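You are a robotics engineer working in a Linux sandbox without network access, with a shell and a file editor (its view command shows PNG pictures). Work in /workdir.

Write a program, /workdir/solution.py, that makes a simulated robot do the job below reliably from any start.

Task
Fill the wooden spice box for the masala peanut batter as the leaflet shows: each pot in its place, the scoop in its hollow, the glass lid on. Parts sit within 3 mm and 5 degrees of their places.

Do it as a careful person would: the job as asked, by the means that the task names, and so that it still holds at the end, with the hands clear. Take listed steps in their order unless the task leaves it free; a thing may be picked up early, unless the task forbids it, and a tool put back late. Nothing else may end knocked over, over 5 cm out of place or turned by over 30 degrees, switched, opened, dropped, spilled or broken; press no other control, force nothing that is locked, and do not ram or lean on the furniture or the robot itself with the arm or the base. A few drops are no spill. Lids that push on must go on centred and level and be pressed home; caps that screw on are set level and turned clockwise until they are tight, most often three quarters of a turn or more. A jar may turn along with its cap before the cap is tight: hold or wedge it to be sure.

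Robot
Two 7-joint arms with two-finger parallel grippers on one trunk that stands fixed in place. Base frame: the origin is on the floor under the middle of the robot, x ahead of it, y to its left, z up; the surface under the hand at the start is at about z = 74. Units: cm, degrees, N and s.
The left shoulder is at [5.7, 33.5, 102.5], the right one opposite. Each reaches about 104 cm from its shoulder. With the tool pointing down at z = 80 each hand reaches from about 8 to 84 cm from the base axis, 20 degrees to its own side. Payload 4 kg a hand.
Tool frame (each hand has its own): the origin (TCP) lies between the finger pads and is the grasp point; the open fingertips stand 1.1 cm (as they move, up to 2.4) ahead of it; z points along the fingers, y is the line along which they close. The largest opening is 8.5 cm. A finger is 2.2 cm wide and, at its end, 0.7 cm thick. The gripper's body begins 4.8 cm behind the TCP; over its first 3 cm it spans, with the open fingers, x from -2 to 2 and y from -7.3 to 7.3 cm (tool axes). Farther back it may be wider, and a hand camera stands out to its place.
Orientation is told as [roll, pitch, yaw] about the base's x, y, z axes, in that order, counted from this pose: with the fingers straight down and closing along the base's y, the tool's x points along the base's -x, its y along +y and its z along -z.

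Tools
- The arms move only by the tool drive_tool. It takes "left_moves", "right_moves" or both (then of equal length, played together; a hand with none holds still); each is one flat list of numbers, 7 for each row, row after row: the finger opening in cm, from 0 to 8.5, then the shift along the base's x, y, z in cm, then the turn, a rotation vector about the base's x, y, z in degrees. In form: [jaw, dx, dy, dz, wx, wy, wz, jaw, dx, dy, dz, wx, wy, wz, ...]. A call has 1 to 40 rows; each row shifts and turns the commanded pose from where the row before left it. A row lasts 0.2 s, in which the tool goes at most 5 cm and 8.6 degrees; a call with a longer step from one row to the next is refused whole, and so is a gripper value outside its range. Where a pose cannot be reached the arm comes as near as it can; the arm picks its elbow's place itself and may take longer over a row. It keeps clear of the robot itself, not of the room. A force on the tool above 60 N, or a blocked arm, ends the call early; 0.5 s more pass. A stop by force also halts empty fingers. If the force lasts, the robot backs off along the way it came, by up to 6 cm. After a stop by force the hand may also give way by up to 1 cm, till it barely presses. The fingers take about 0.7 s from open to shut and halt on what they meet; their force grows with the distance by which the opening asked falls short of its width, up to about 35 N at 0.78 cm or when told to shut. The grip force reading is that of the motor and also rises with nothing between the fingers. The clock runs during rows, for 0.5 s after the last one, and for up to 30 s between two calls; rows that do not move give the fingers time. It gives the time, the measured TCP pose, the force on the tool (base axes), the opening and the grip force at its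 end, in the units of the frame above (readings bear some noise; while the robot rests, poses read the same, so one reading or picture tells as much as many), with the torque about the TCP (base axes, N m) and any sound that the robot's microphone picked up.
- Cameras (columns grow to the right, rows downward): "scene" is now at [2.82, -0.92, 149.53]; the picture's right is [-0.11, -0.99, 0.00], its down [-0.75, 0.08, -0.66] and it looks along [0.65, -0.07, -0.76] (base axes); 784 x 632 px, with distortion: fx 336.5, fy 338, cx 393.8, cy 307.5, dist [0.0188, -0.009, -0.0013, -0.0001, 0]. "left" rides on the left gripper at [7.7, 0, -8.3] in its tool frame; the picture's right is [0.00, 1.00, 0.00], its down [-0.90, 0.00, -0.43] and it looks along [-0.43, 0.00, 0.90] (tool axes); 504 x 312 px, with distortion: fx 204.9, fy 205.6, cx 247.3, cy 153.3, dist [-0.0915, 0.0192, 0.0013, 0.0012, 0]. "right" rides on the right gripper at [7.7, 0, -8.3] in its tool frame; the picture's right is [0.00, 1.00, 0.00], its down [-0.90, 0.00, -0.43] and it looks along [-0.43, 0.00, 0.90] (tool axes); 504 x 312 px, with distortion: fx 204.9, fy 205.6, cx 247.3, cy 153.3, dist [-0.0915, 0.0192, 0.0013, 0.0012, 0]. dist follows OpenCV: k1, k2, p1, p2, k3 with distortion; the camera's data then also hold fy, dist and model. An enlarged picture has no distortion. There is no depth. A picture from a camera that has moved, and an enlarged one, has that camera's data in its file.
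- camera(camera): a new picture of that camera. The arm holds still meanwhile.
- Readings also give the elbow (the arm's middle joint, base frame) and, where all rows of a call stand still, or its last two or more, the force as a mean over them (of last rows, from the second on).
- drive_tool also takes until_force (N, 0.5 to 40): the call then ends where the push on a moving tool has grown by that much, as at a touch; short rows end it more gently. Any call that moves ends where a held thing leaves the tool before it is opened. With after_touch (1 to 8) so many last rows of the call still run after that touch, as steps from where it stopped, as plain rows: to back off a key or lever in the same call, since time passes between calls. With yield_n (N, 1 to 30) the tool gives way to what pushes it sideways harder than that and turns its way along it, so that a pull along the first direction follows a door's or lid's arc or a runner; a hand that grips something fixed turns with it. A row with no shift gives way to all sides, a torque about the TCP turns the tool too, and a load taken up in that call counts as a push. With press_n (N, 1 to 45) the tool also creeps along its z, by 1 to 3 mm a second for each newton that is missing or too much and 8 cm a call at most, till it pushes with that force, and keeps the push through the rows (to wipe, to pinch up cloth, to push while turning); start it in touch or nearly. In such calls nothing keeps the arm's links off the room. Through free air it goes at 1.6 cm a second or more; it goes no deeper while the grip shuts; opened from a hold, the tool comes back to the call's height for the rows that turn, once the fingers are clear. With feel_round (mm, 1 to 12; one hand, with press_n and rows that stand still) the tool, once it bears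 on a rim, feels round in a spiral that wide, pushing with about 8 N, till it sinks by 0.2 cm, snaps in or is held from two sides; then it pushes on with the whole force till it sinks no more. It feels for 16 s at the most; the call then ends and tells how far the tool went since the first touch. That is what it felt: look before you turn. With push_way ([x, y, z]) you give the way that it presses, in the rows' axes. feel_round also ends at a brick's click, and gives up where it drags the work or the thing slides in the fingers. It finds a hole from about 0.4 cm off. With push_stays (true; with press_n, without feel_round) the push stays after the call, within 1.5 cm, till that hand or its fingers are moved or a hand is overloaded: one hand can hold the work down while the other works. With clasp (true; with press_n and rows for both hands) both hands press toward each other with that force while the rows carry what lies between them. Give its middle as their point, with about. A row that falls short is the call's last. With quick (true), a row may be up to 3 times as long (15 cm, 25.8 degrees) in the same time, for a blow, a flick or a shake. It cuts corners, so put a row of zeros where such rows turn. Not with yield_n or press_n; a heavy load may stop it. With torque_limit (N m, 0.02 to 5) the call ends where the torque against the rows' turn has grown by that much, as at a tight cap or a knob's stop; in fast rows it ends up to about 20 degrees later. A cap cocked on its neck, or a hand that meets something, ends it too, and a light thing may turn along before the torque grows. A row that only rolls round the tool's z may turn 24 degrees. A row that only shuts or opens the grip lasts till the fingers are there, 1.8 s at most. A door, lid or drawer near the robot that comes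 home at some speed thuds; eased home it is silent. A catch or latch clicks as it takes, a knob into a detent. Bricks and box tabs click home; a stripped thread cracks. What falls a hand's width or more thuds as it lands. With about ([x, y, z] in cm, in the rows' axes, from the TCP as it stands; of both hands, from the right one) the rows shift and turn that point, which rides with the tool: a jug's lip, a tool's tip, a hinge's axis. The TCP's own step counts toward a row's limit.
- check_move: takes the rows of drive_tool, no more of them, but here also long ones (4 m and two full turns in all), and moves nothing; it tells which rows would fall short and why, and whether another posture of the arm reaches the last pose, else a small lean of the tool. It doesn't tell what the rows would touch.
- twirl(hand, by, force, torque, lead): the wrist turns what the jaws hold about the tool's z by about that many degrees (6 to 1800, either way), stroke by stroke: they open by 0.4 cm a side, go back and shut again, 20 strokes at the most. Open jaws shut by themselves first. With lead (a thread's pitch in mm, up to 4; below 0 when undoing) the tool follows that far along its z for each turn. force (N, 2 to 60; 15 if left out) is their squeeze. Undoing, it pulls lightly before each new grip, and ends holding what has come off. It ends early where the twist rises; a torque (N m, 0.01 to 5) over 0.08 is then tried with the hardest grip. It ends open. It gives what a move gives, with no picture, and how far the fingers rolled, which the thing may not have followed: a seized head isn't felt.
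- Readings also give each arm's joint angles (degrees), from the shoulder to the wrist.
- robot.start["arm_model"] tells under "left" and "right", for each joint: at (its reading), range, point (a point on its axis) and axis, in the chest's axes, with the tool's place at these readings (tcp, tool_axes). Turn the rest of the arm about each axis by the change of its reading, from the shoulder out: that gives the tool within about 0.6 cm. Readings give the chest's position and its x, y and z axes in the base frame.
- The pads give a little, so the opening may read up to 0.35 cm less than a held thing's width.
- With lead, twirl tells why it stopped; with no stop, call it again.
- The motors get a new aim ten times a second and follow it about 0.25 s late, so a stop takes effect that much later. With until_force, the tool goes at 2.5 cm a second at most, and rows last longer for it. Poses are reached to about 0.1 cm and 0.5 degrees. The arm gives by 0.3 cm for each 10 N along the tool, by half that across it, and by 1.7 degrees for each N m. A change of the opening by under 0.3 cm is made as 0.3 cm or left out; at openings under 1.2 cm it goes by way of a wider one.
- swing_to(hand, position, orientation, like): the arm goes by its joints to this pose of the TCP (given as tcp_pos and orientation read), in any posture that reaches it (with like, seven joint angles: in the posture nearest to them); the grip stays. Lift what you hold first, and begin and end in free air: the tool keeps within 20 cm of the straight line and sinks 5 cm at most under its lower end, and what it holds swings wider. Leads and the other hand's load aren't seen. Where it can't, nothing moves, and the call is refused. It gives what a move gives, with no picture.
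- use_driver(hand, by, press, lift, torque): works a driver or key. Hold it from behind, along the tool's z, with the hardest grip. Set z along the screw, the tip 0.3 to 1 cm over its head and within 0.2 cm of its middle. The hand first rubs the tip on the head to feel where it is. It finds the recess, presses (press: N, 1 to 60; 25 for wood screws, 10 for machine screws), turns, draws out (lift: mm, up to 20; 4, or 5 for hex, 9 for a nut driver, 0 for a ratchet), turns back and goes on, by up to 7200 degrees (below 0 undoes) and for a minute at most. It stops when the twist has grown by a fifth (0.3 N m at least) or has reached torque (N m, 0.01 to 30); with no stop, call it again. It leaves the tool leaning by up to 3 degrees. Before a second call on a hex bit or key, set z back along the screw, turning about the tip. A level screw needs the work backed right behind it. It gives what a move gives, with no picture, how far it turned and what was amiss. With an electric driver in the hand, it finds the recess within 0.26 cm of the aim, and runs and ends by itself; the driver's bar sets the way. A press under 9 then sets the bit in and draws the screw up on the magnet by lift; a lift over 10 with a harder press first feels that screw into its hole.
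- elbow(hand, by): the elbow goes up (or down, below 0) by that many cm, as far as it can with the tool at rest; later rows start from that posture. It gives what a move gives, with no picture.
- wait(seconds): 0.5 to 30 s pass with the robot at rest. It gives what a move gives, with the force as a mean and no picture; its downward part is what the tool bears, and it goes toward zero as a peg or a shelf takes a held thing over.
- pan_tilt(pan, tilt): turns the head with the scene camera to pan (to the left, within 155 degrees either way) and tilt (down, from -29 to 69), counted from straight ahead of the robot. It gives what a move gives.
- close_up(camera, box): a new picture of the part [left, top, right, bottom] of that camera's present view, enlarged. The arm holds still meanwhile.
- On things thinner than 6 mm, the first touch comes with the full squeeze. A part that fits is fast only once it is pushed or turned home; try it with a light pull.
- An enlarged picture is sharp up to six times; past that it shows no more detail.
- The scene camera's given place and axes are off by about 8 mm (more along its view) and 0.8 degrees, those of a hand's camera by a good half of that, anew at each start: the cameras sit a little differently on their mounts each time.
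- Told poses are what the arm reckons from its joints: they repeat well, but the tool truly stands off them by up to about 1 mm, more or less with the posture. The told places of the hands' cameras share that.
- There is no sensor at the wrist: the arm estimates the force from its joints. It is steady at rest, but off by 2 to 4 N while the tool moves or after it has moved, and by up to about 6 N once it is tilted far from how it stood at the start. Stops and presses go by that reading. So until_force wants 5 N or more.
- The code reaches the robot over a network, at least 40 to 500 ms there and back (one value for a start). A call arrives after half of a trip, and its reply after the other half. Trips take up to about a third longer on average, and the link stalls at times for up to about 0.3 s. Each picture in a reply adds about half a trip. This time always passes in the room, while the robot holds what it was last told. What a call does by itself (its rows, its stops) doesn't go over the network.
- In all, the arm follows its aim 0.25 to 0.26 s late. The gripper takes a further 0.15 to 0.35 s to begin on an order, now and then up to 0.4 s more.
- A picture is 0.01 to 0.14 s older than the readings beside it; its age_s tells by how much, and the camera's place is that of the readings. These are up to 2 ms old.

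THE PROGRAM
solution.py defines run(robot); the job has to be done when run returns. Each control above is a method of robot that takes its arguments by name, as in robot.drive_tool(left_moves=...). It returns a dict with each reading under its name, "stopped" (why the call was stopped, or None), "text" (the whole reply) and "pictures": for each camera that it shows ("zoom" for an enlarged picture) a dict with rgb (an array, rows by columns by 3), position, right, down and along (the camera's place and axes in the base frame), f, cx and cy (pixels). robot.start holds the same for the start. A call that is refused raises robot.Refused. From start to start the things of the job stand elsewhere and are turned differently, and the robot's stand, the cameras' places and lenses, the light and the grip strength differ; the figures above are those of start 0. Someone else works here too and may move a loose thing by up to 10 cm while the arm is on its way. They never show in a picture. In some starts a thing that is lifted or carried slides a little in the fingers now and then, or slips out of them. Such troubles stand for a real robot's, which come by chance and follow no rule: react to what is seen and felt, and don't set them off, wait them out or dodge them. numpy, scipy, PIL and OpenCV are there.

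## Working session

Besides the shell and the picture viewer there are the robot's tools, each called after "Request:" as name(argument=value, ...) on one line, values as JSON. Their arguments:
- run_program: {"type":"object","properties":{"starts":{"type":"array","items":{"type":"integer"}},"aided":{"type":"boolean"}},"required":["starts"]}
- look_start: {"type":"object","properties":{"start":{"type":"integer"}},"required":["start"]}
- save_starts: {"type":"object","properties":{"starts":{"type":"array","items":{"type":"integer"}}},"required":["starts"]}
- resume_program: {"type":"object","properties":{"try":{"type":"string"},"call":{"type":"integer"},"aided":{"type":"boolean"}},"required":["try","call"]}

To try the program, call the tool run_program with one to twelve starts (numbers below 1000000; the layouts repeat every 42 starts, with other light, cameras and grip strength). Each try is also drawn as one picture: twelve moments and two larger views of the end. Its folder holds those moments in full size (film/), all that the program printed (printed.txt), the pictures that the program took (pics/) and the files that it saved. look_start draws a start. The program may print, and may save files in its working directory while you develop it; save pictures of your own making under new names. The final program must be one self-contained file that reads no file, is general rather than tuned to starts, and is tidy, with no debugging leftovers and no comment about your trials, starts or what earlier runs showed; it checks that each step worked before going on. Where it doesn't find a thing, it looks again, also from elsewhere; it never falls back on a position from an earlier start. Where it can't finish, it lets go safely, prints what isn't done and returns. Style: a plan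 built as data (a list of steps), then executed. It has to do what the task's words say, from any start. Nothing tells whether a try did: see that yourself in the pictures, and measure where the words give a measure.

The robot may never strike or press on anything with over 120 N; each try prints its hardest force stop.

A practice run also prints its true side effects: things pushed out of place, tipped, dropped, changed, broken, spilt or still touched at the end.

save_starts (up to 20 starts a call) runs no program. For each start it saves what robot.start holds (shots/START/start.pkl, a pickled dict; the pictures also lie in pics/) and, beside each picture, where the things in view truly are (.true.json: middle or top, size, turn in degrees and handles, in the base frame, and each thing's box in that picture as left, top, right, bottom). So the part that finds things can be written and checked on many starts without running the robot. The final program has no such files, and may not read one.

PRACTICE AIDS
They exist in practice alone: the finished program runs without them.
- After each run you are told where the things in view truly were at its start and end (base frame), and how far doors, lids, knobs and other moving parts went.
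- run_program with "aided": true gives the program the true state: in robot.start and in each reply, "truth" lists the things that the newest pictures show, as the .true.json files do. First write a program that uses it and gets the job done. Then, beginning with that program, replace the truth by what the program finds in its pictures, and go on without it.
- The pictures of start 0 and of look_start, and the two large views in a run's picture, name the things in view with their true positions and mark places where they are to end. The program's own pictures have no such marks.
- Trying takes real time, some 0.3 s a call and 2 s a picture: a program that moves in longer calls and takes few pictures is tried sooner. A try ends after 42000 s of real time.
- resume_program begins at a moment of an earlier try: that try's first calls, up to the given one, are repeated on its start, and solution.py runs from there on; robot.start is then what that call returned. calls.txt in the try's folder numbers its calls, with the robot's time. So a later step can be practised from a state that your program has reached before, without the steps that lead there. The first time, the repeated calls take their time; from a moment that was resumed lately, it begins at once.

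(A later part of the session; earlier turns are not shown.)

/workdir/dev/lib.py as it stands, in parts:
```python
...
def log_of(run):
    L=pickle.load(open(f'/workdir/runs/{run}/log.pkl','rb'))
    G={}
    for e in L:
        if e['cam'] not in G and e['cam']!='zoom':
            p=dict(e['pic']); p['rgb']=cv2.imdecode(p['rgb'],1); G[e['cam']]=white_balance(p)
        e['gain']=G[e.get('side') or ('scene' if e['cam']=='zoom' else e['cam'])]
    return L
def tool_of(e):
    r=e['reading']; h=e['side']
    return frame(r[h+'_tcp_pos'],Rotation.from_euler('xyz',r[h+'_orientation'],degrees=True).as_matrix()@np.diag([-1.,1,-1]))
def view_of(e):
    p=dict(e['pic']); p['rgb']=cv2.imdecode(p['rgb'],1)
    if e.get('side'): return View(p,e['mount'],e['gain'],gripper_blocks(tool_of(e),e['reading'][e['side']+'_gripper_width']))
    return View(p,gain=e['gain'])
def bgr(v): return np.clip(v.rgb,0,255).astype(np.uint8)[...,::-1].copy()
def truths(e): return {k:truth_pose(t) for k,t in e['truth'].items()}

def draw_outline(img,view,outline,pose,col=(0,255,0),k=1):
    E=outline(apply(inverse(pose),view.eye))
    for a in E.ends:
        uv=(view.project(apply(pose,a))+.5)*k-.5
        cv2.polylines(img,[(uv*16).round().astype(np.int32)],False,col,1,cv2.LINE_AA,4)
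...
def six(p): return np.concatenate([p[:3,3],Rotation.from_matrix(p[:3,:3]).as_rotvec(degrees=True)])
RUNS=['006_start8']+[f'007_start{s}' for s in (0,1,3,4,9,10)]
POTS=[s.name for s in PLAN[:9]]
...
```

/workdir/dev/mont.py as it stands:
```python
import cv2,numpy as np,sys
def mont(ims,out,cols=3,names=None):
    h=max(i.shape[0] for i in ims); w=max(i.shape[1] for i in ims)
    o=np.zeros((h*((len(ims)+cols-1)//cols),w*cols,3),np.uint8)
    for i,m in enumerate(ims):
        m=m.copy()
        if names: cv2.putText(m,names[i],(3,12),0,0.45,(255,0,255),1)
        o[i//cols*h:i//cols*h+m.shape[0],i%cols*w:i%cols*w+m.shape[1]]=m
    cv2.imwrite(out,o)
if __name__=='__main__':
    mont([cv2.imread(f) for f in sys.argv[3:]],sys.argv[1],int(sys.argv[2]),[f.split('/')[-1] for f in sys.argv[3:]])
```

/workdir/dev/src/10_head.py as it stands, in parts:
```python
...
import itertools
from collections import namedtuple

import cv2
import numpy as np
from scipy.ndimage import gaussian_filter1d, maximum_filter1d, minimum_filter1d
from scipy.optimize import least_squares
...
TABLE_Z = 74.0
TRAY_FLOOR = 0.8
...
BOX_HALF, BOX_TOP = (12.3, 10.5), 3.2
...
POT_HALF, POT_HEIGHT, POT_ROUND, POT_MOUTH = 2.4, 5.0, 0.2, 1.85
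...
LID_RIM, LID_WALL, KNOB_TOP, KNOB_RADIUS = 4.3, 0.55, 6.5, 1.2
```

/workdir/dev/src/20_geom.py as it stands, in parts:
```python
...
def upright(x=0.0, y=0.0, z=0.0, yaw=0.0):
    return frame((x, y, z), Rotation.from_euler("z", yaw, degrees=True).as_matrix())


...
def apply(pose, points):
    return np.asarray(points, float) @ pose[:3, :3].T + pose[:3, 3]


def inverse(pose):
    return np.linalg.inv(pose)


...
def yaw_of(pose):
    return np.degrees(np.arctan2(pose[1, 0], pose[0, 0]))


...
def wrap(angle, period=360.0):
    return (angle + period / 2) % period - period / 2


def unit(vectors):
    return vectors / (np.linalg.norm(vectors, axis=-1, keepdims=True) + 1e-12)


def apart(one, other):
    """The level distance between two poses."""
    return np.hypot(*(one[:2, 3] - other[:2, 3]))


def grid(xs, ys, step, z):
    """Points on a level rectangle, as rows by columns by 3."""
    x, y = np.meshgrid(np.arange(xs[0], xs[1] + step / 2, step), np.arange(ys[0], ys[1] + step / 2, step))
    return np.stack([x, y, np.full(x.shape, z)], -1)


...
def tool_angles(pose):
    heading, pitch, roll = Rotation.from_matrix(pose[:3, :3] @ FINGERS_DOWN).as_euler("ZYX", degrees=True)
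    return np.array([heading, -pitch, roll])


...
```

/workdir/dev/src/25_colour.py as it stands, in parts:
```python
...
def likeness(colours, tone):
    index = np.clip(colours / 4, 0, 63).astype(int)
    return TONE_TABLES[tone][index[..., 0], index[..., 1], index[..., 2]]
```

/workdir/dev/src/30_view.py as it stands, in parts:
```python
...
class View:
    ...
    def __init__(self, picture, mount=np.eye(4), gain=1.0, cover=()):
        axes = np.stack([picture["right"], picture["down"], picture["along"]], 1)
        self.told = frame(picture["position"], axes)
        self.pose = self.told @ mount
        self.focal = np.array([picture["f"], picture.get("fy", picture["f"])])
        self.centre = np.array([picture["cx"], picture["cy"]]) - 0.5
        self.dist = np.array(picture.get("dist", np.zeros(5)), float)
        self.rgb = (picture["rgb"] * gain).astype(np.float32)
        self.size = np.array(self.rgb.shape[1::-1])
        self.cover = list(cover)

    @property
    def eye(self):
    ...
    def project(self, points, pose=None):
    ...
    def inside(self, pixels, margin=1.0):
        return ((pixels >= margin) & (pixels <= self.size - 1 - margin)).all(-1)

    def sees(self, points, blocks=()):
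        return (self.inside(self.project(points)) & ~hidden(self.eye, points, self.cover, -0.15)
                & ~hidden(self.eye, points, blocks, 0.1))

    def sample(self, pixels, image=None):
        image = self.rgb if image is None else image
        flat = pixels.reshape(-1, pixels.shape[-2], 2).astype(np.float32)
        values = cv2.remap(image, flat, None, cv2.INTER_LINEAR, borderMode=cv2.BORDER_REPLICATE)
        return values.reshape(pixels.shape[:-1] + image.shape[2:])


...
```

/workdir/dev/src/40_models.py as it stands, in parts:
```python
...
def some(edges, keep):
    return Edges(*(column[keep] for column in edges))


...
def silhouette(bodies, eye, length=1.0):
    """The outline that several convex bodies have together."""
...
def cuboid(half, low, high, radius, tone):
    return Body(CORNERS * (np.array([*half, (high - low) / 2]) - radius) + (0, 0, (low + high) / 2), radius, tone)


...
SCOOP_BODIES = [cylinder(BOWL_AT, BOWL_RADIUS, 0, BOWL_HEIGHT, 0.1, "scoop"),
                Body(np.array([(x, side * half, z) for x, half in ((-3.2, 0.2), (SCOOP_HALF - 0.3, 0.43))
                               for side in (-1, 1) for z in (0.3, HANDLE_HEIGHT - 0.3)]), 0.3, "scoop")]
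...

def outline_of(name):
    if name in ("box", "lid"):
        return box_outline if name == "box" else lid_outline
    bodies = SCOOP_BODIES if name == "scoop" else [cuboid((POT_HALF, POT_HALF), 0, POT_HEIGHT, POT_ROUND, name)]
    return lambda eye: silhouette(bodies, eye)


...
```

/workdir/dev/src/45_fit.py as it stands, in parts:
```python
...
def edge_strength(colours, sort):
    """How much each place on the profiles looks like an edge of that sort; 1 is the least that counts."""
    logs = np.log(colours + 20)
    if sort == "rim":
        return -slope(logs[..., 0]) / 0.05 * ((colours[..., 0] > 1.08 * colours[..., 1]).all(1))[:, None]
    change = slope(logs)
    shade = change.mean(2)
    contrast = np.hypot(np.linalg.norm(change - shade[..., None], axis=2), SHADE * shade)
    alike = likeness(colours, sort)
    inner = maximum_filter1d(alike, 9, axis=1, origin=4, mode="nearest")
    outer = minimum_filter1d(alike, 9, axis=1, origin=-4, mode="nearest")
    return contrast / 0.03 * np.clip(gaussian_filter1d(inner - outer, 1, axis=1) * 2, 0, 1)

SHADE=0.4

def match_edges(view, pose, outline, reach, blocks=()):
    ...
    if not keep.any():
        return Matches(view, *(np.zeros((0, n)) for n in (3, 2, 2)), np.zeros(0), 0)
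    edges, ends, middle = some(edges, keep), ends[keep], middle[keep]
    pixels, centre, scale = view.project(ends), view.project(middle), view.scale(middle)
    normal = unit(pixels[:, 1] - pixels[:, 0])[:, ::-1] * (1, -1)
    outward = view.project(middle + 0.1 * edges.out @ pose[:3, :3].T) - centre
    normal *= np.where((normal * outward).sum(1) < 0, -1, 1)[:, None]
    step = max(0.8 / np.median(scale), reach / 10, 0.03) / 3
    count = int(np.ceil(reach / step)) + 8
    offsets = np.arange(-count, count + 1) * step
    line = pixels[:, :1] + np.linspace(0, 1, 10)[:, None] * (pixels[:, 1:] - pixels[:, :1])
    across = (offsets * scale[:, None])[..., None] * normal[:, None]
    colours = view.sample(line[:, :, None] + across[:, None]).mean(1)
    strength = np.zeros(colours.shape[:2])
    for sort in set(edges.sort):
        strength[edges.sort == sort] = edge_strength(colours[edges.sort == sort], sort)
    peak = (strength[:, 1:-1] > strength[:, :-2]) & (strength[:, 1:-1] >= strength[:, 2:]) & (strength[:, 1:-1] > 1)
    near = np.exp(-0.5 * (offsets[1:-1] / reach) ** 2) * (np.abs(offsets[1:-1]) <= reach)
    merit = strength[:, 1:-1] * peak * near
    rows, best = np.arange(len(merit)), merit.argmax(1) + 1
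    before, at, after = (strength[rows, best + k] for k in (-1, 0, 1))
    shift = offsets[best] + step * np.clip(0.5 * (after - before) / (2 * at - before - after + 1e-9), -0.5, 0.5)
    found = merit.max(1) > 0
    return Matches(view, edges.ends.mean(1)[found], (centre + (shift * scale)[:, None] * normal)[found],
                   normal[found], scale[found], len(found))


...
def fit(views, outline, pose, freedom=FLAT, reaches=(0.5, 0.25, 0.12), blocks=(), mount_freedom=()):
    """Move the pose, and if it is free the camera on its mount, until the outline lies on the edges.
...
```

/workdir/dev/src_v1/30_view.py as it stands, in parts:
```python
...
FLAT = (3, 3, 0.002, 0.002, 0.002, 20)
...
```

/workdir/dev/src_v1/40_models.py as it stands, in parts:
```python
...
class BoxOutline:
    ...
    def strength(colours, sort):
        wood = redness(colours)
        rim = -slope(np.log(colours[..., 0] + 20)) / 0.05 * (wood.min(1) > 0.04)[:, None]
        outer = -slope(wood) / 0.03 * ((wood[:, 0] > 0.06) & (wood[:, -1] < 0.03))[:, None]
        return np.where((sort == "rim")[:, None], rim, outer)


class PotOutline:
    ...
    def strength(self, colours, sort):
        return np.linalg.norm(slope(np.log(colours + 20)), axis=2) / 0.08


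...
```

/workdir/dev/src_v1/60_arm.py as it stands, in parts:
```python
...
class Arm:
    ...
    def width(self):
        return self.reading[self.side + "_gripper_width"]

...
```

View /workdir/pics/a.png

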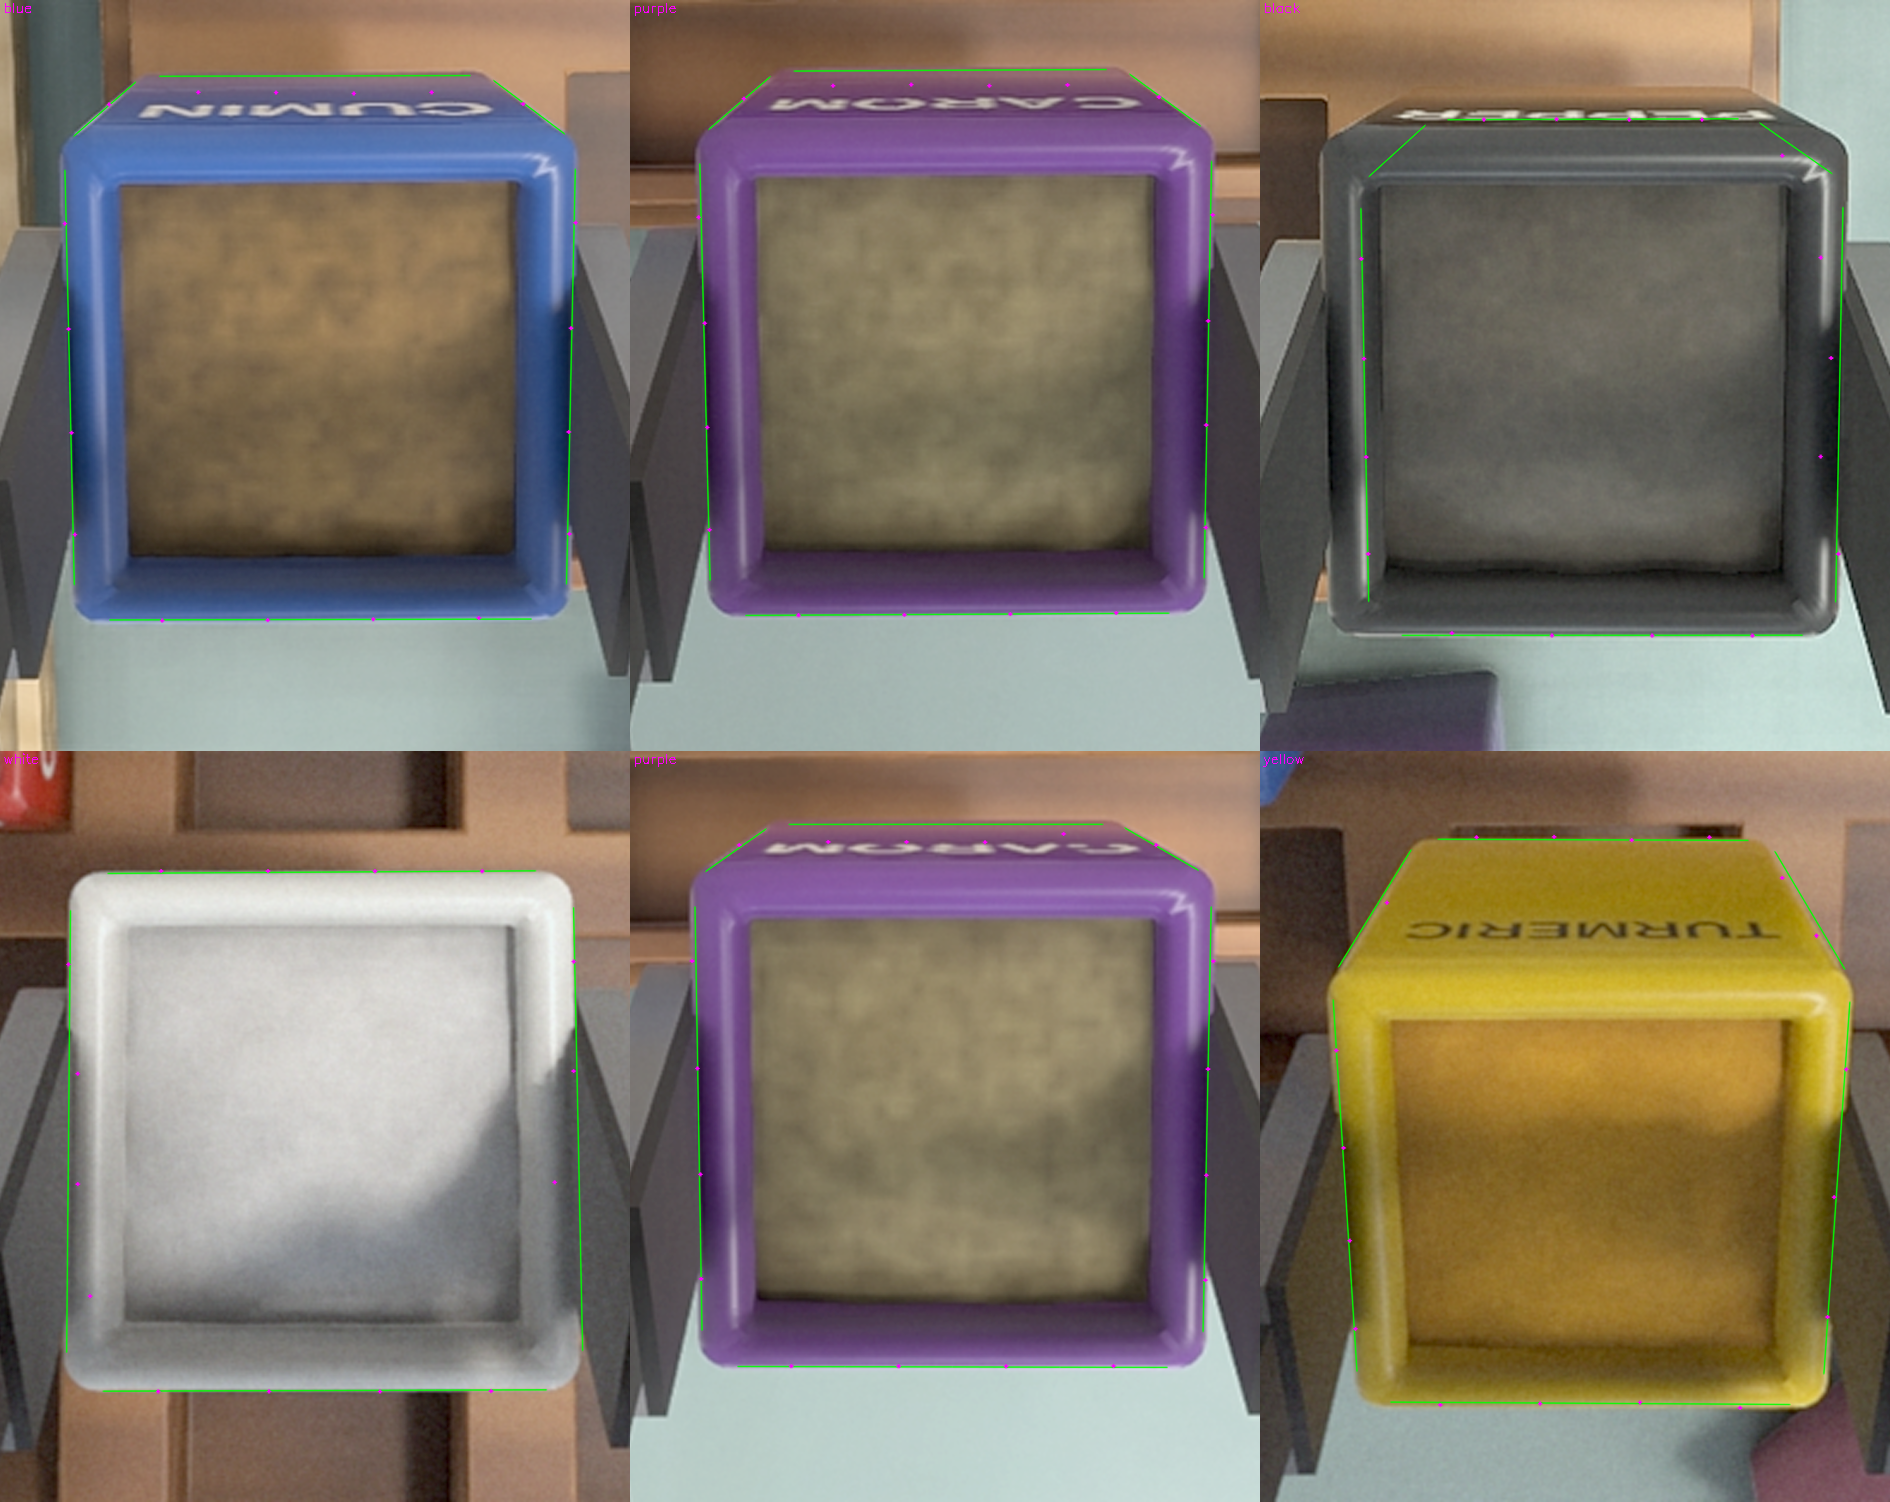

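```bash
cd /workdir/dev; python - <<'E'
p='src/40_models.py'; s=open(p).read()
s=s.replace('''def outline_of(name):
    if name in ("box", "lid"):
        return box_outline if name == "box" else lid_outline
    bodies = SCOOP_BODIES if name == "scoop" else [cuboid((POT_HALF, POT_HALF), 0, POT_HEIGHT, POT_ROUND, name)]
    return lambda eye: silhouette(bodies, eye)
''','''def scoop_outline(eye):
    return silhouette(SCOOP_BODIES, eye)


def pot_outline(colour, eye):
    """Its silhouette, less the sides that are seen so flat that they mirror their surroundings."""
    edges = silhouette([cuboid((POT_HALF, POT_HALF), 0, POT_HEIGHT, POT_ROUND, colour)], eye, 0.8)
    middle = edges.ends.mean(1)
    facing = unit(eye - middle)[:, :2] * np.sign(middle[:, :2])
    on_side = np.abs(middle[:, :2]) > POT_HALF - POT_ROUND - 0.05
    return some(edges, ~(on_side & (facing > 0) & (facing < GRAZE)).any(1))

GRAZE=.25

def outline_of(name):
    return {"box": box_outline, "lid": lid_outline, "scoop": scoop_outline}.get(name, partial(pot_outline, name))
''')
open(p,'w').write(s)
p='src/10_head.py'; s=open(p).read()
s=s.replace('from collections import namedtuple\n','from collections import namedtuple\nfrom functools import partial\n')
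open(p,'w').write(s)
p='src/45_fit.py'; s=open(p).read()
s=s.replace('merit = strength[:, 1:-1] * peak * near','merit = np.log1p(np.abs(strength[:, 1:-1])) * peak * near')
open(p,'w').write(s)
E
cat > f2.py <<'E'
from lib import *
import time,lib
DATA=[]
for run in RUNS:
  L=log_of(run); R={}
  for i,e in enumerate(L):
    n=e.get('name')
    if n in POTS and e['tag'] in('lifted','standoff','over'): DATA.append((run,n,e,view_of(e)))
def ev(tilt=1.,reaches=(.25,.12),verbose=False,**kw):
  for k in kw: setattr(lib,k,kw[k])
  R={};out=[]
  for run,n,e,v in DATA:
        tool=tool_of(e); p=tool@inverse(e['hold'])
        p=p@upright(yaw=90*round(tool_angles(e['hold'])[0]/90))
        f=fit([v],outline_of(n),p,(.3,.2,.5,.2,tilt,.7),reaches)
        d=six(inverse(p)@f.pose); tr=e['truth'][n]
        err=(apply(f.pose,(0,0,2.5))-tr['centre'])@p[:3,:3]
        R.setdefault((run,n),[]).append((e['tag'][:4]+e['cam'][0],d,f.support,f.count,err,tr['tilt']))
  for n,r in R.items():
    D=np.array([x[1] for x in r])
    if verbose: print(n[0][4:],n[1],'|'.join(f"{x[1][[0,1,2,4]]} {x[2]:.1f} t{x[5]}" for x in r[1:3]),r[2][4] if len(r)>2 else '')
    if len(r)==4 and max(x[5] for x in r)<3: out.append((D-np.median(D,0),np.array([x[4] for x in r]),[x[2] for x in r]))
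  O=np.array([o[0] for o in out]); E=np.array([o[1] for o in out])
  print(tilt,reaches,kw,'spread',np.sqrt((O**2).mean(0))[1:3][:,[0,1,2,4]].ravel(),'err mean',E.mean(0)[2],'sd',E.std(0)[1:3].ravel(),'sup',np.mean([o[2] for o in out],0))
ev(verbose=True)
ev(tilt=.3); ev(tilt=2); ev(reaches=(.4,.25,.12)); ev(SHADE=.2); ev(SHADE=.8); ev(SHADE=.4,GRAZE=.15); ev(GRAZE=.35)
E
python f2.py | cut -c1-260
```

```text
start8 red [-0.02  0.08 -0.03 -0.44] 1.0 t1|[-0.06  0.09  0.   -0.01] 1.0 t1 [0.02 0.07 0.01]
start8 white [-0.06  0.06  0.22 -0.31] 0.8 t0|[-0.06  0.09  0.18 -0.27] 0.7 t0 [-0.07  0.06  0.17]
start8 green [-0.01  0.04  0.07 -0.09] 1.0 t1|[-0.04  0.05  0.01 -0.19] 1.0 t1 [0.02 0.   0.01]
start8 blue [ 0.07  0.07  0.06 -0.17] 1.0 t0|[-0.02  0.09 -0.02 -0.15] 1.0 t0 [-0.07 -0.01 -0.05]
start8 yellow [ 0.23 -0.04  0.17 -0.17] 0.9 t0|[ 0.03 -0.02 -0.02 -0.14] 1.0 t0 [-0.02 -0.03  0.01]
start8 black [ 0.   -0.01 -0.04  0.22] 0.7 t0|[-0.15  0.02 -0.56 -0.05] 0.8 t0 [-0.16 -0.12 -0.54]
start8 pink [-0.08 -0.09  0.18  0.08] 0.9 t0|[-0.05 -0.07  0.06 -0.01] 1.0 t0 [-0.01 -0.06  0.05]
start8 purple [ 0.06  0.08  0.02 -0.21] 1.0 t0|[-0.01  0.09 -0.03 -0.19] 1.0 t0 [ 0.04  0.11 -0.08]
start8 orange [ 0.08  0.09  0.06 -0.  ] 1.0 t0|[ 0.01  0.11 -0.04 -0.1 ] 1.0 t0 [-0.04  0.06 -0.03]
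start0 red [ 0.02 -0.11  0.02 -0.39] 0.9 t0|[-0.02 -0.11  0.04 -0.15] 1.0 t0 [-0.03 -0.07  0.09]
start0 white [-0.01 -0.05  0.28  0.19] 0.7 t0|[-0.02 -0.06  0.19  0.1 ] 0.8 t0 [-0.05 -0.02  0.24]
start0 green [ 0.04 -0.01  0.15 -0.06] 0.9 t0|[-0.04  0.01  0.02 -0.13] 1.0 t0 [-0.11  0.05  0.02]
start0 blue [ 0.05 -0.14  0.09 -0.27] 1.0 t0|[-0.03 -0.13  0.04 -0.26] 1.0 t0 [-0.09 -0.04 -0.02]
start0 yellow [-0.29  0.05 -0.42 -0.26] 0.9 t0|[-0.07 -0.04 -0.01 -0.13] 1.0 t0 [-0.08 -0.03  0.01]
start0 black [-0.05 -0.08 -0.54 -0.13] 0.6 t2|[-0.03 -0.11 -0.49 -0.31] 0.9 t2 [-0.09 -0.1   0.14]
start0 pink [ 0.   -0.05  0.04 -0.33] 0.9 t0|[ 0.02 -0.06  0.12 -0.27] 1.0 t0 [ 0.02 -0.02  0.14]
start0 purple [-0.    0.01  0.01 -0.25] 1.0 t0|[ 0.02  0.02 -0.01 -0.22] 1.0 t0 [-0.05  0.02 -0.  ]
start0 orange [-0.1  -0.08  0.06 -0.53] 1.0 t1|[-0.17 -0.07  0.03  0.1 ] 1.0 t1 [ 0.   -0.05  0.03]
start1 red [-0.1   0.03 -0.07 -0.18] 1.0 t0|[-0.1   0.03 -0.09 -0.28] 1.0 t0 [-0.12  0.   -0.04]
start1 white [ 0.02 -0.12  0.19  0.16] 0.8 t0|[ 0.02 -0.13  0.13  0.14] 0.8 t0 [ 0.03 -0.02  0.15]
start1 green [-0.12  0.08  0.13  0.01] 1.0 t0|[-0.19  0.09 -0.04 -0.24] 1.0 t0 [-0.16  0.03 -0.06]
start1 blue [ 0.   -0.21  0.06 -0.24] 1.0 t0|[-0.07 -0.21 -0.02 -0.14] 1.0 t0 [-0.   -0.09 -0.04]
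start1 yellow [ 0.03 -0.03  0.1  -0.2 ] 1.0 t0|[-0.09 -0.01 -0.03 -0.31] 1.0 t0 [-0.15  0.01 -0.08]
start1 black [-0.39 -0.02 -0.49 -0.31] 0.8 t0|[-0.18  0.08 -0.08 -0.17] 0.8 t0 [-0.2   0.01 -0.12]
start1 pink [-0.17  0.05  0.03 -0.12] 0.9 t0|[-0.15  0.05  0.03 -0.22] 1.0 t0 [-0.2  -0.02  0.03]
start1 purple [ 0.06 -0.22 -0.03 -0.19] 1.0 t0|[-0.   -0.21 -0.08 -0.13] 1.0 t0 [ 0.01 -0.06 -0.  ]
start1 orange [-0.13 -0.06  0.05 -0.23] 0.9 t0|[-0.22 -0.04 -0.08 -0.2 ] 1.0 t0 [-0.06 -0.11 -0.05]
start3 red [ 0.13 -0.09  0.11 -0.25] 0.9 t0|[ 0.09 -0.08  0.07 -0.26] 0.9 t0 [ 0.1  -0.1   0.04]
start3 white [ 0.26 -0.13  0.3  -1.5 ] 0.8 t0|[ 0.23 -0.12  0.2  -1.32] 0.8 t0 [ 0.16 -0.11  0.2 ]
start3 green [ 0.06 -0.13  0.1  -0.3 ] 0.9 t0|[ 0.03 -0.12  0.03 -0.22] 1.0 t0 [ 0.07 -0.13  0.04]
start3 blue [ 0.24  0.06  0.09 -0.  ] 1.0 t1|[0.2  0.05 0.11 0.39] 1.0 t1 [0.1  0.1  0.02]
start3 yellow [ 0.06 -0.06 -0.11  0.01] 0.8 t0|[ 0.19 -0.11  0.02 -0.94] 1.0 t0 [ 0.08 -0.11 -0.01]
start3 black [ 0.13 -0.1  -0.06 -0.  ] 0.8 t0|[ 0.15  0.06  0.06 -0.25] 0.8 t0 [0.18 0.11 0.11]
start3 pink [0.23 0.07 0.07 0.06] 0.9 t0|[ 0.19  0.09  0.04 -0.08] 0.8 t0 [0.25 0.05 0.11]
start3 purple [ 0.17 -0.1   0.04 -0.16] 1.0 t0|[ 0.05 -0.08  0.02 -0.1 ] 0.9 t0 [ 0.06 -0.17  0.04]
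start3 orange [-0.11  0.1   0.29 -0.36] 0.9 t1|[-0.11  0.11  0.05 -0.22] 1.0 t1 [-0.07  0.1   0.01]
start4 red [-0.06 -0.18 -0.02 -0.26] 1.0 t0|[-0.08 -0.18 -0.05 -0.27] 1.0 t0 [-0.11 -0.1  -0.03]
start4 white [-0.05  0.11  0.23  0.11] 0.7 t0|[-0.06  0.13  0.11  0.01] 0.7 t0 [-0.05  0.12  0.17]
start4 green [0.02 0.05 0.16 0.  ] 0.9 t1|[-0.06  0.1  -0.04 -0.24] 1.0 t1 [-0.14  0.11 -0.09]
start4 blue [-0.08  0.01  0.   -0.26] 0.9 t0|[-0.11  0.01 -0.06 -0.23] 1.0 t0 [-0.12 -0.09 -0.08]
start4 yellow [0.03 0.13 0.18 0.  ] 1.0 t0|[-0.14  0.14  0.   -0.19] 1.0 t0 [-0.19  0.13 -0.07]
start4 black [-0.13  0.1  -0.1   0.12] 0.9 t0|[-0.17  0.07 -0.03 -0.11] 0.8 t0 [-0.17  0.14 -0.03]
start4 pink [ 0.1   0.1   0.12 -0.11] 0.9 t1|[ 0.09  0.11  0.08 -0.17] 1.0 t1 [0.07 0.11 0.06]
start4 purple [-0.01 -0.15  0.08 -0.24] 1.0 t0|[-0.1  -0.14 -0.01 -0.21] 1.0 t0 [-0.06 -0.1   0.  ]
start4 orange [-0.09 -0.09  0.07 -0.1 ] 1.0 t0|[-0.16 -0.08 -0.   -0.19] 1.0 t0 [-0.09 -0.08 -0.01]
start9 red [ 0.13 -0.09 -0.11 -0.15] 0.9 t1|[ 0.13 -0.06 -0.17 -0.14] 1.0 t1 [ 0.09 -0.03  0.01]
start9 white [ 0.   -0.08  0.05 -0.12] 0.9 t0|[-0.02 -0.11 -0.04 -0.11] 0.7 t0 [ 0.01 -0.05 -0.01]
start9 green [ 0.08 -0.11 -0.24  0.  ] 0.9 t2|[ 0.04 -0.09 -0.36 -0.04] 1.0 t2 [ 0.06 -0.08  0.07]
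start9 blue [0.12 0.04 0.08 0.06] 1.0 t1|[0.09 0.05 0.09 0.32] 1.0 t1 [ 0.09 -0.01  0.01]
start9 yellow [ 0.27 -0.02  0.18 -0.23] 0.9 t0|[ 0.06 -0.01  0.03  0.02] 1.0 t0 [ 0.09 -0.04  0.05]
start9 black [-0.07 -0.15 -0.41 -0.22] 0.7 t0|[ 0.08 -0.03 -0.06  0.03] 0.9 t0 [ 0.05 -0.04 -0.04]
start9 pink [ 0.13 -0.06  0.18 -0.06] 1.0 t0|[ 0.09 -0.07  0.16 -0.02] 0.8 t0 [ 0.18 -0.01  0.14]
start9 purple [-0.07 -0.02  0.11 -0.12] 1.0 t0|[-0.08 -0.04  0.09  0.05] 1.0 t0 [-0.06 -0.09  0.06]
start9 orange [ 0.01 -0.07  0.11 -0.22] 0.8 t0|[ 0.01 -0.09  0.11 -0.12] 1.0 t0 [-0.01 -0.08  0.08]
1.0 (0.25, 0.12) {} spread [0.06 0.03 0.08 0.11 0.06 0.02 0.1  0.14] err mean [-0.02 -0.02  0.02] sd [0.13 0.08 0.15 0.1  0.08 0.11] sup [0.9  0.91 0.94 0.9 ]
0.3 (0.25, 0.12) {} spread [0.06 0.03 0.08 0.01 0.06 0.02 0.1  0.01] err mean [-0.02 -0.02  0.02] sd [0.13 0.08 0.15 0.1  0.08 0.11] sup [0.9  0.91 0.94 0.9 ]
2 (0.25, 0.12) {} spread [0.06 0.03 0.08 0.24 0.06 0.02 0.1  0.42] err mean [-0.02 -0.02  0.01] sd [0.12 0.08 0.15 0.1  0.08 0.11] sup [0.89 0.91 0.94 0.9 ]
1.0 (0.4, 0.25, 0.12) {} spread [0.06 0.03 0.09 0.1  0.07 0.04 0.08 0.15] err mean [-0.03 -0.02  0.01] sd [0.13 0.08 0.16 0.11 0.07 0.12] sup [0.91 0.91 0.93 0.92]
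1.0 (0.25, 0.12) {'SHADE': 0.2} spread [0.06 0.03 0.09 0.1  0.05 0.02 0.06 0.16] err mean [-0.02 -0.02  0.03] sd [0.13 0.08 0.15 0.1  0.08 0.08] sup [0.9  0.91 0.94 0.9 ]
1.0 (0.25, 0.12) {'SHADE': 0.8} spread [0.05 0.02 0.07 0.12 0.05 0.02 0.1  0.11] err mean [-0.01 -0.02  0.02] sd [0.12 0.08 0.15 0.1  0.08 0.11] sup [0.91 0.9  0.93 0.89]
1.0 (0.25, 0.12) {'SHADE': 0.4, 'GRAZE': 0.15} spread [0.04 0.02 0.06 0.2  0.06 0.02 0.1  0.35] err mean [-0.02 -0.02  0.01] sd [0.11 0.08 0.14 0.1  0.08 0.11] sup [0.88 0.89 0.92 0.87]
1.0 (0.25, 0.12) {'GRAZE': 0.35} spread [0.06 0.02 0.08 0.1  0.06 0.02 0.1  0.12] err mean [-0.02 -0.02  0.02] sd [0.13 0.08 0.15 0.1  0.08 0.11] sup [0.9  0.91 0.94 0.9 ]
```

```bash
cd /workdir/dev; python - <<'E'
p='src/45_fit.py'; s=open(p).read()
s=s.replace('''    inner = maximum_filter1d(alike, 9, axis=1, origin=4, mode="nearest")
    outer = minimum_filter1d(alike, 9, axis=1, origin=-4, mode="nearest")
''','''    most = maximum_filter1d(alike, 9, axis=1)
    inner, outer = np.roll(most, 4, 1), np.roll(most, -OUTER, 1)
''').replace('SHADE=0.4','SHADE=0.3\nOUTER=11').replace('np.ceil(reach / step)) + 8','np.ceil(reach / step)) + 14')
open(p,'w').write(s)
p='src/10_head.py'; s=open(p).read()
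s=s.replace(', minimum_filter1d','')
open(p,'w').write(s)
s=open('f2.py').read()
s=s[:s.index('ev(verbose=True)')]+'ev(); ev(OUTER=9); ev(OUTER=14); ev(OUTER=11,GRAZE=.18); ev(GRAZE=.25,verbose=True)\n'
open('f2.py','w').write(s)
E
python f2.py | grep -E "black|white|spread"
```

```text
1.0 (0.25, 0.12) {} spread [0.04 0.02 0.05 0.11 0.06 0.04 0.07 0.12] err mean [-0.01 -0.01  0.04] sd [0.12 0.07 0.11 0.1  0.08 0.08] sup [0.87 0.86 0.89 0.86]
1.0 (0.25, 0.12) {'OUTER': 9} spread [0.05 0.02 0.05 0.11 0.06 0.05 0.07 0.14] err mean [-0.01 -0.02  0.04] sd [0.13 0.07 0.13 0.11 0.1  0.1 ] sup [0.87 0.86 0.89 0.86]
1.0 (0.25, 0.12) {'OUTER': 14} spread [0.05 0.03 0.07 0.13 0.06 0.03 0.06 0.13] err mean [-0.01 -0.02  0.03] sd [0.11 0.08 0.11 0.1  0.07 0.08] sup [0.86 0.87 0.88 0.86]
1.0 (0.25, 0.12) {'OUTER': 11, 'GRAZE': 0.18} spread [0.04 0.02 0.05 0.12 0.05 0.03 0.05 0.19] err mean [-0.01 -0.01  0.04] sd [0.1  0.08 0.1  0.1  0.08 0.08] sup [0.86 0.85 0.87 0.84]
start8 white [-0.06  0.06  0.24 -0.31] 0.8 t0|[-0.06  0.09  0.19 -0.27] 0.7 t0 [-0.07  0.06  0.18]
start8 black [ 0.03  0.15  0.02 -0.02] 0.5 t0|[0.02 0.16 0.12 0.  ] 0.5 t0 [0.01 0.02 0.14]
start0 white [-0.01 -0.06  0.3   0.21] 0.7 t0|[-0.02 -0.06  0.2   0.12] 0.8 t0 [-0.04 -0.02  0.24]
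start0 black [-0.05 -0.12 -0.49 -0.1 ] 0.6 t2|[-0.05 -0.1  -0.43 -0.07] 0.6 t2 [-0.1  -0.09  0.2 ]
start1 white [ 0.03 -0.12  0.21  0.17] 0.8 t0|[ 0.02 -0.13  0.13  0.14] 0.8 t0 [ 0.03 -0.02  0.15]
start1 black [-0.08 -0.15  0.09 -0.06] 0.5 t0|[-0.11  0.11  0.04 -0.2 ] 0.4 t0 [-0.13  0.03 -0.01]
start3 white [ 0.26 -0.13  0.32 -1.51] 0.8 t0|[ 0.23 -0.12  0.22 -1.23] 0.7 t0 [ 0.17 -0.11  0.22]
start3 black [ 0.12  0.02 -0.01  0.05] 0.6 t0|[0.12 0.23 0.09 0.07] 0.8 t0 [0.17 0.28 0.14]
start4 white [-0.05  0.11  0.24  0.11] 0.7 t0|[-0.06  0.13  0.11  0.01] 0.7 t0 [-0.05  0.12  0.17]
start4 black [-0.41 -0.09 -0.31 -0.17] 0.4 t0|[-0.15  0.07 -0.01 -0.19] 0.6 t0 [-0.16  0.14 -0.01]
start9 white [-0.   -0.08  0.05 -0.12] 0.9 t0|[-0.02 -0.11 -0.04 -0.11] 0.7 t0 [ 0.01 -0.05 -0.01]
start9 black [ 0.1  -0.1  -0.08  0.06] 0.5 t0|[ 0.13 -0.05  0.01 -0.09] 0.5 t0 [ 0.1  -0.06  0.04]
1.0 (0.25, 0.12) {'GRAZE': 0.25} spread [0.04 0.02 0.05 0.11 0.06 0.04 0.07 0.12] err mean [-0.01 -0.01  0.04] sd [0.12 0.07 0.11 0.1  0.08 0.08] sup [0.87 0.86 0.89 0.86]
```

```bash
cd /workdir/dev; sed -i 's/^GRAZE=.25/GRAZE=.2/' src/40_models.py; cat > src/50_find.py <<'E'
# ---------------------------------------------------------------- finding a part

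# The patch of colour that gives a part away: its height over the part's foot and its width.
# Then how far the part's middle may lie from that patch, and the turns to try.
Clue = namedtuple("Clue", "height width span yaws")
CLUES = {
    "box": Clue(BOX_TOP, 19, 5.0, np.arange(0, 360, 3.0)),
    "lid": Clue(KNOB_TOP - 0.5, 2, 2.0, np.arange(0, 180, 3.0)),
    "scoop": Clue(0.7, 5, 5.0, np.arange(0, 360, 6.0)),
    "pot": Clue(3.0, 5, 3.5, np.arange(0, 90, 7.5)),
}
TABLE_AREA = ((45, 94), (-85, 85))
Sighting = namedtuple("Sighting", "pose score")


def kind_of(name):
    return name if name in CLUES else "pot"


def patches(view, name, area, z, count=4):
    """Where in the area the picture has most of the part's colour."""
    clue, tone = CLUES[kind_of(name)], {"box": "wood", "lid": "brass"}.get(name, name)
    spots = grid(*area, 0.5, z + clue.height)
    alike = view.sample(view.project(spots), view.tone(tone))
    alike *= view.sees(spots.reshape(-1, 3)).reshape(alike.shape)
    share = cv2.blur(alike, (2 * clue.width + 1,) * 2, borderType=cv2.BORDER_CONSTANT)
    for _ in range(count):
        best = np.unravel_index(share.argmax(), share.shape)
        if share[best] < 0.06:
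            return
        yield np.array([*spots[best][:2], z])
        share[np.linalg.norm(spots - spots[best], axis=2) < max(5, clue.width)] = 0


def match_colours(view, outline, centre, span, yaws, step):
    """The pose near the centre at which the outline best parts its colours from the others."""
    shifts = grid((-span, span), (-span, span), step, 0.0).reshape(-1, 1, 3)
    best = Sighting(upright(*centre), -1.0)
    for yaw in yaws:
        pose = upright(*centre, yaw)
        edges = outline(apply(inverse(pose), view.eye))
        total = np.zeros(len(shifts))
        for sort in set(edges.sort):
            ends, out, _ = some(edges, edges.sort == sort)
            inner, outer = (view.project(apply(pose, ends.mean(1) + by * out) + shifts) for by in (-0.25, 0.4))
            seen = view.inside(inner) & view.inside(outer)
            if sort == "rim":
                bright, dark = (view.sample(pixels)[..., 0] + 20 for pixels in (inner, outer))
                parted = np.tanh(3 * np.log(bright / dark)) * view.sample(inner, view.tone("wood"))
            else:
                parted = view.sample(inner, view.tone(sort)) - view.sample(outer, view.tone(sort))
            total += (parted * seen).sum(1)
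        if total.max() / len(edges.sort) > best.score:
            best = Sighting(upright(*(centre + shifts[total.argmax(), 0]), yaw), total.max() / len(edges.sort))
    return best


def search(view, name, area=TABLE_AREA, z=TABLE_Z + TRAY_FLOOR / 2):
    """The best match for the part in the area, if there is any."""
    clue, outline = CLUES[kind_of(name)], outline_of(name)
    found = []
    for centre in patches(view, name, area, z):
        rough = match_colours(view, outline, centre, clue.span, clue.yaws, 0.45).pose
        found.append(match_colours(view, outline, rough[:3, 3], 0.45,
                                   yaw_of(rough) + np.linspace(-1, 1, 7) * clue.yaws[1], 0.15))
    return max(found, key=lambda sighting: sighting.score, default=None)


E
python - <<'E'
p='src/30_view.py'; s=open(p).read()
s=s.replace('''        self.cover = list(cover)
''','''        self.cover = list(cover)
        self.tones = {}
''').replace('''    def sample(self''','''    def tone(self, name):
        """How much each pixel looks like that tone."""
        if name not in self.tones:
            self.tones[name] = cv2.GaussianBlur(likeness(cv2.blur(self.rgb, (2, 2), anchor=(0,0)) if 0 else self.rgb, name), (0, 0), 0.8)
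        return self.tones[name]

    def sample(self''').replace('cv2.blur(self.rgb, (2, 2), anchor=(0,0)) if 0 else self.rgb','self.rgb')
open(p,'w').write(s)
E
cat > s1.py <<'E'
from lib import *
import time
NAMES=['box','lid','scoop']+POTS
for run in sys.argv[1:]:
    L=log_of(run); Z=[e for e in L if e['tag']=='scenez']; V=[view_of(e) for e in Z]; T=truths(Z[-1]); ims=[bgr(v) for v in V]
    t=time.time(); print(run,Z[0]['gain'])
    for n in NAMES:
        S=[search(v,n) for v in V]; b=max((s for s in S if s),key=lambda s:s.score,default=None)
        if not b: print('  ',n,'NONE'); continue
        k=[s is b for s in S].index(True)
        f=fit([V[k]],outline_of(n),b.pose,FLAT,(.3,.15))
        per={'box':360,'scoop':360,'lid':180}.get(n,90)
        print('  ',n,(f.pose[:3,3]-T[n][:3,3]),round(wrap(yaw_of(f.pose)-yaw_of(T[n]),per),1),'score %.2f sup %.2f n %d'%(b.score,f.support,f.count),'others',[(round(float(s.score),2),round(float(apart(s.pose,T[n])))) for s in S if s and s is not b])
        draw_outline(ims[k],V[k],outline_of(n),f.pose,(255,0,255))
    print(time.time()-t)
    mont(ims,'/workdir/pics/a.png',2)
E
python s1.py 007_start1 007_start3 007_start0
```

```text
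007_start1 [1.38 1.32 1.3 ]
   box [-0.68  0.11  0.4 ] 0.8 score 0.65 sup 0.38 n 44 others [(0.2, 31), (0.11, 17)]
   lid [ 0.39  0.22 -0.4 ] 0.4 score 0.58 sup 0.36 n 21 others [(0.45, 0), (0.07, 49)]
   scoop [-0.33 -0.34  0.4 ] -1.3 score 0.84 sup 0.47 n 16 others [(0.16, 32), (0.79, 0)]
   red [-0.13 -0.21 -0.4 ] 1.4 score 0.93 sup 0.69 n 18 others [(0.66, 0)]
   white [-0.2  -0.04 -0.4 ] 0.9 score 0.97 sup 1.00 n 18 others [(0.65, 39), (0.97, 0)]
   green [-0.15  0.18  0.4 ] -2.0 score 0.98 sup 0.42 n 11 others [(0.98, 0)]
   blue [-0.37 -0.22 -0.4 ] 3.7 score 0.94 sup 0.69 n 18 others []
   yellow [0.1  0.62 0.4 ] -7.7 score 0.71 sup 0.58 n 15 others [(0.13, 34)]
   black [-0.09 -0.01 -0.4 ] 0.5 score 0.54 sup 0.68 n 19 others [(0.45, 97), (0.5, 0)]
   pink [ 0.44  0.08 -0.4 ] -0.3 score 1.00 sup 1.00 n 18 others [(1.0, 0)]
   purple [-0.28  0.1   0.4 ] -0.4 score 0.99 sup 1.00 n 18 others [(0.35, 0)]
   orange [-0.32 -0.19 -0.4 ] 2.1 score 0.76 sup 0.78 n 14 others [(0.19, 66), (0.55, 0)]
21.722705125808716
007_start3 [1.05 1.07 1.08]
   box [-1.99  0.24  0.4 ] -0.3 score 0.73 sup 0.53 n 61 others [(0.27, 7), (0.02, 33)]
   lid [-1.48  0.19 -0.4 ] -0.1 score 0.59 sup 0.37 n 22 others [(0.31, 1)]
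   scoop [-0.84  0.2  -0.4 ] 0.5 score 0.77 sup 0.53 n 18 others [(0.53, 1)]
   red [-1.72  0.1   0.4 ] 0.4 score 0.83 sup 0.89 n 16 others []
   white [-1.26  0.21 -0.4 ] -0.5 score 0.73 sup 0.78 n 14 others [(0.61, 42), (0.18, 69)]
   green [-1.22  0.04 -0.4 ] -0.8 score 0.88 sup 0.81 n 22 others [(0.39, 1)]
   blue [-1.2   0.29 -0.4 ] -0.2 score 1.00 sup 1.00 n 18 others [(0.99, 1)]
   yellow [-1.27  0.03 -0.4 ] 1.3 score 0.96 sup 0.82 n 23 others [(0.09, 21)]
   black [-1.9 -0.2  0.4] 0.6 score 0.89 sup 1.00 n 18 others [(0.46, 129), (0.28, 45)]
   pink [-1.72  0.25  0.4 ] 0.4 score 1.00 sup 1.00 n 19 others [(1.0, 2)]
   purple [-1.22  0.19 -0.4 ] -0.0 score 0.98 sup 0.92 n 24 others [(0.39, 0)]
   orange [-1.27  0.18 -0.4 ] 1.0 score 1.00 sup 1.00 n 18 others [(0.15, 37), (1.0, 1)]
16.771934032440186
007_start0 [1.01 0.98 0.97]
   box [-0.9   0.28  0.4 ] 0.6 score 0.79 sup 0.84 n 97 others [(0.15, 18), (0.03, 32)]
   lid [ 0.06 -0.05 -0.4 ] 0.5 score 0.63 sup 0.66 n 38 others [(0.44, 0), (0.08, 49)]
   scoop [-0.32  0.61 -0.4 ] 0.2 score 0.84 sup 0.50 n 17 others [(0.54, 1)]
   red [-1.12  0.38  0.4 ] 3.2 score 0.72 sup 0.69 n 18 others []
   white [-0.12  0.5  -0.4 ] -0.5 score 0.74 sup 0.77 n 20 others [(0.68, 42), (0.74, 1)]
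   green [-0.81  0.22  0.4 ] -0.7 score 0.99 sup 1.00 n 18 others []
   blue [-0.09  0.73 -0.4 ] 0.1 score 0.94 sup 0.89 n 16 others [(0.88, 1)]
   yellow [-0.54  0.32  0.4 ] 4.2 score 0.85 sup 0.65 n 17 others [(0.14, 27)]
   black [-0.32  0.63 -0.4 ] -0.1 score 0.75 sup 0.94 n 17 others [(0.4, 109), (0.23, 46)]
   pink [-0.77  0.09  0.4 ] -0.1 score 1.00 sup 1.00 n 18 others [(0.89, 1), (0.26, 28)]
   purple [-0.2   0.37 -0.4 ] 0.7 score 0.91 sup 0.93 n 26 others [(0.86, 0)]
   orange [-0.17  0.53 -0.4 ] 1.2 score 1.00 sup 0.83 n 15 others [(0.14, 54), (1.0, 1)]
16.501965761184692
```

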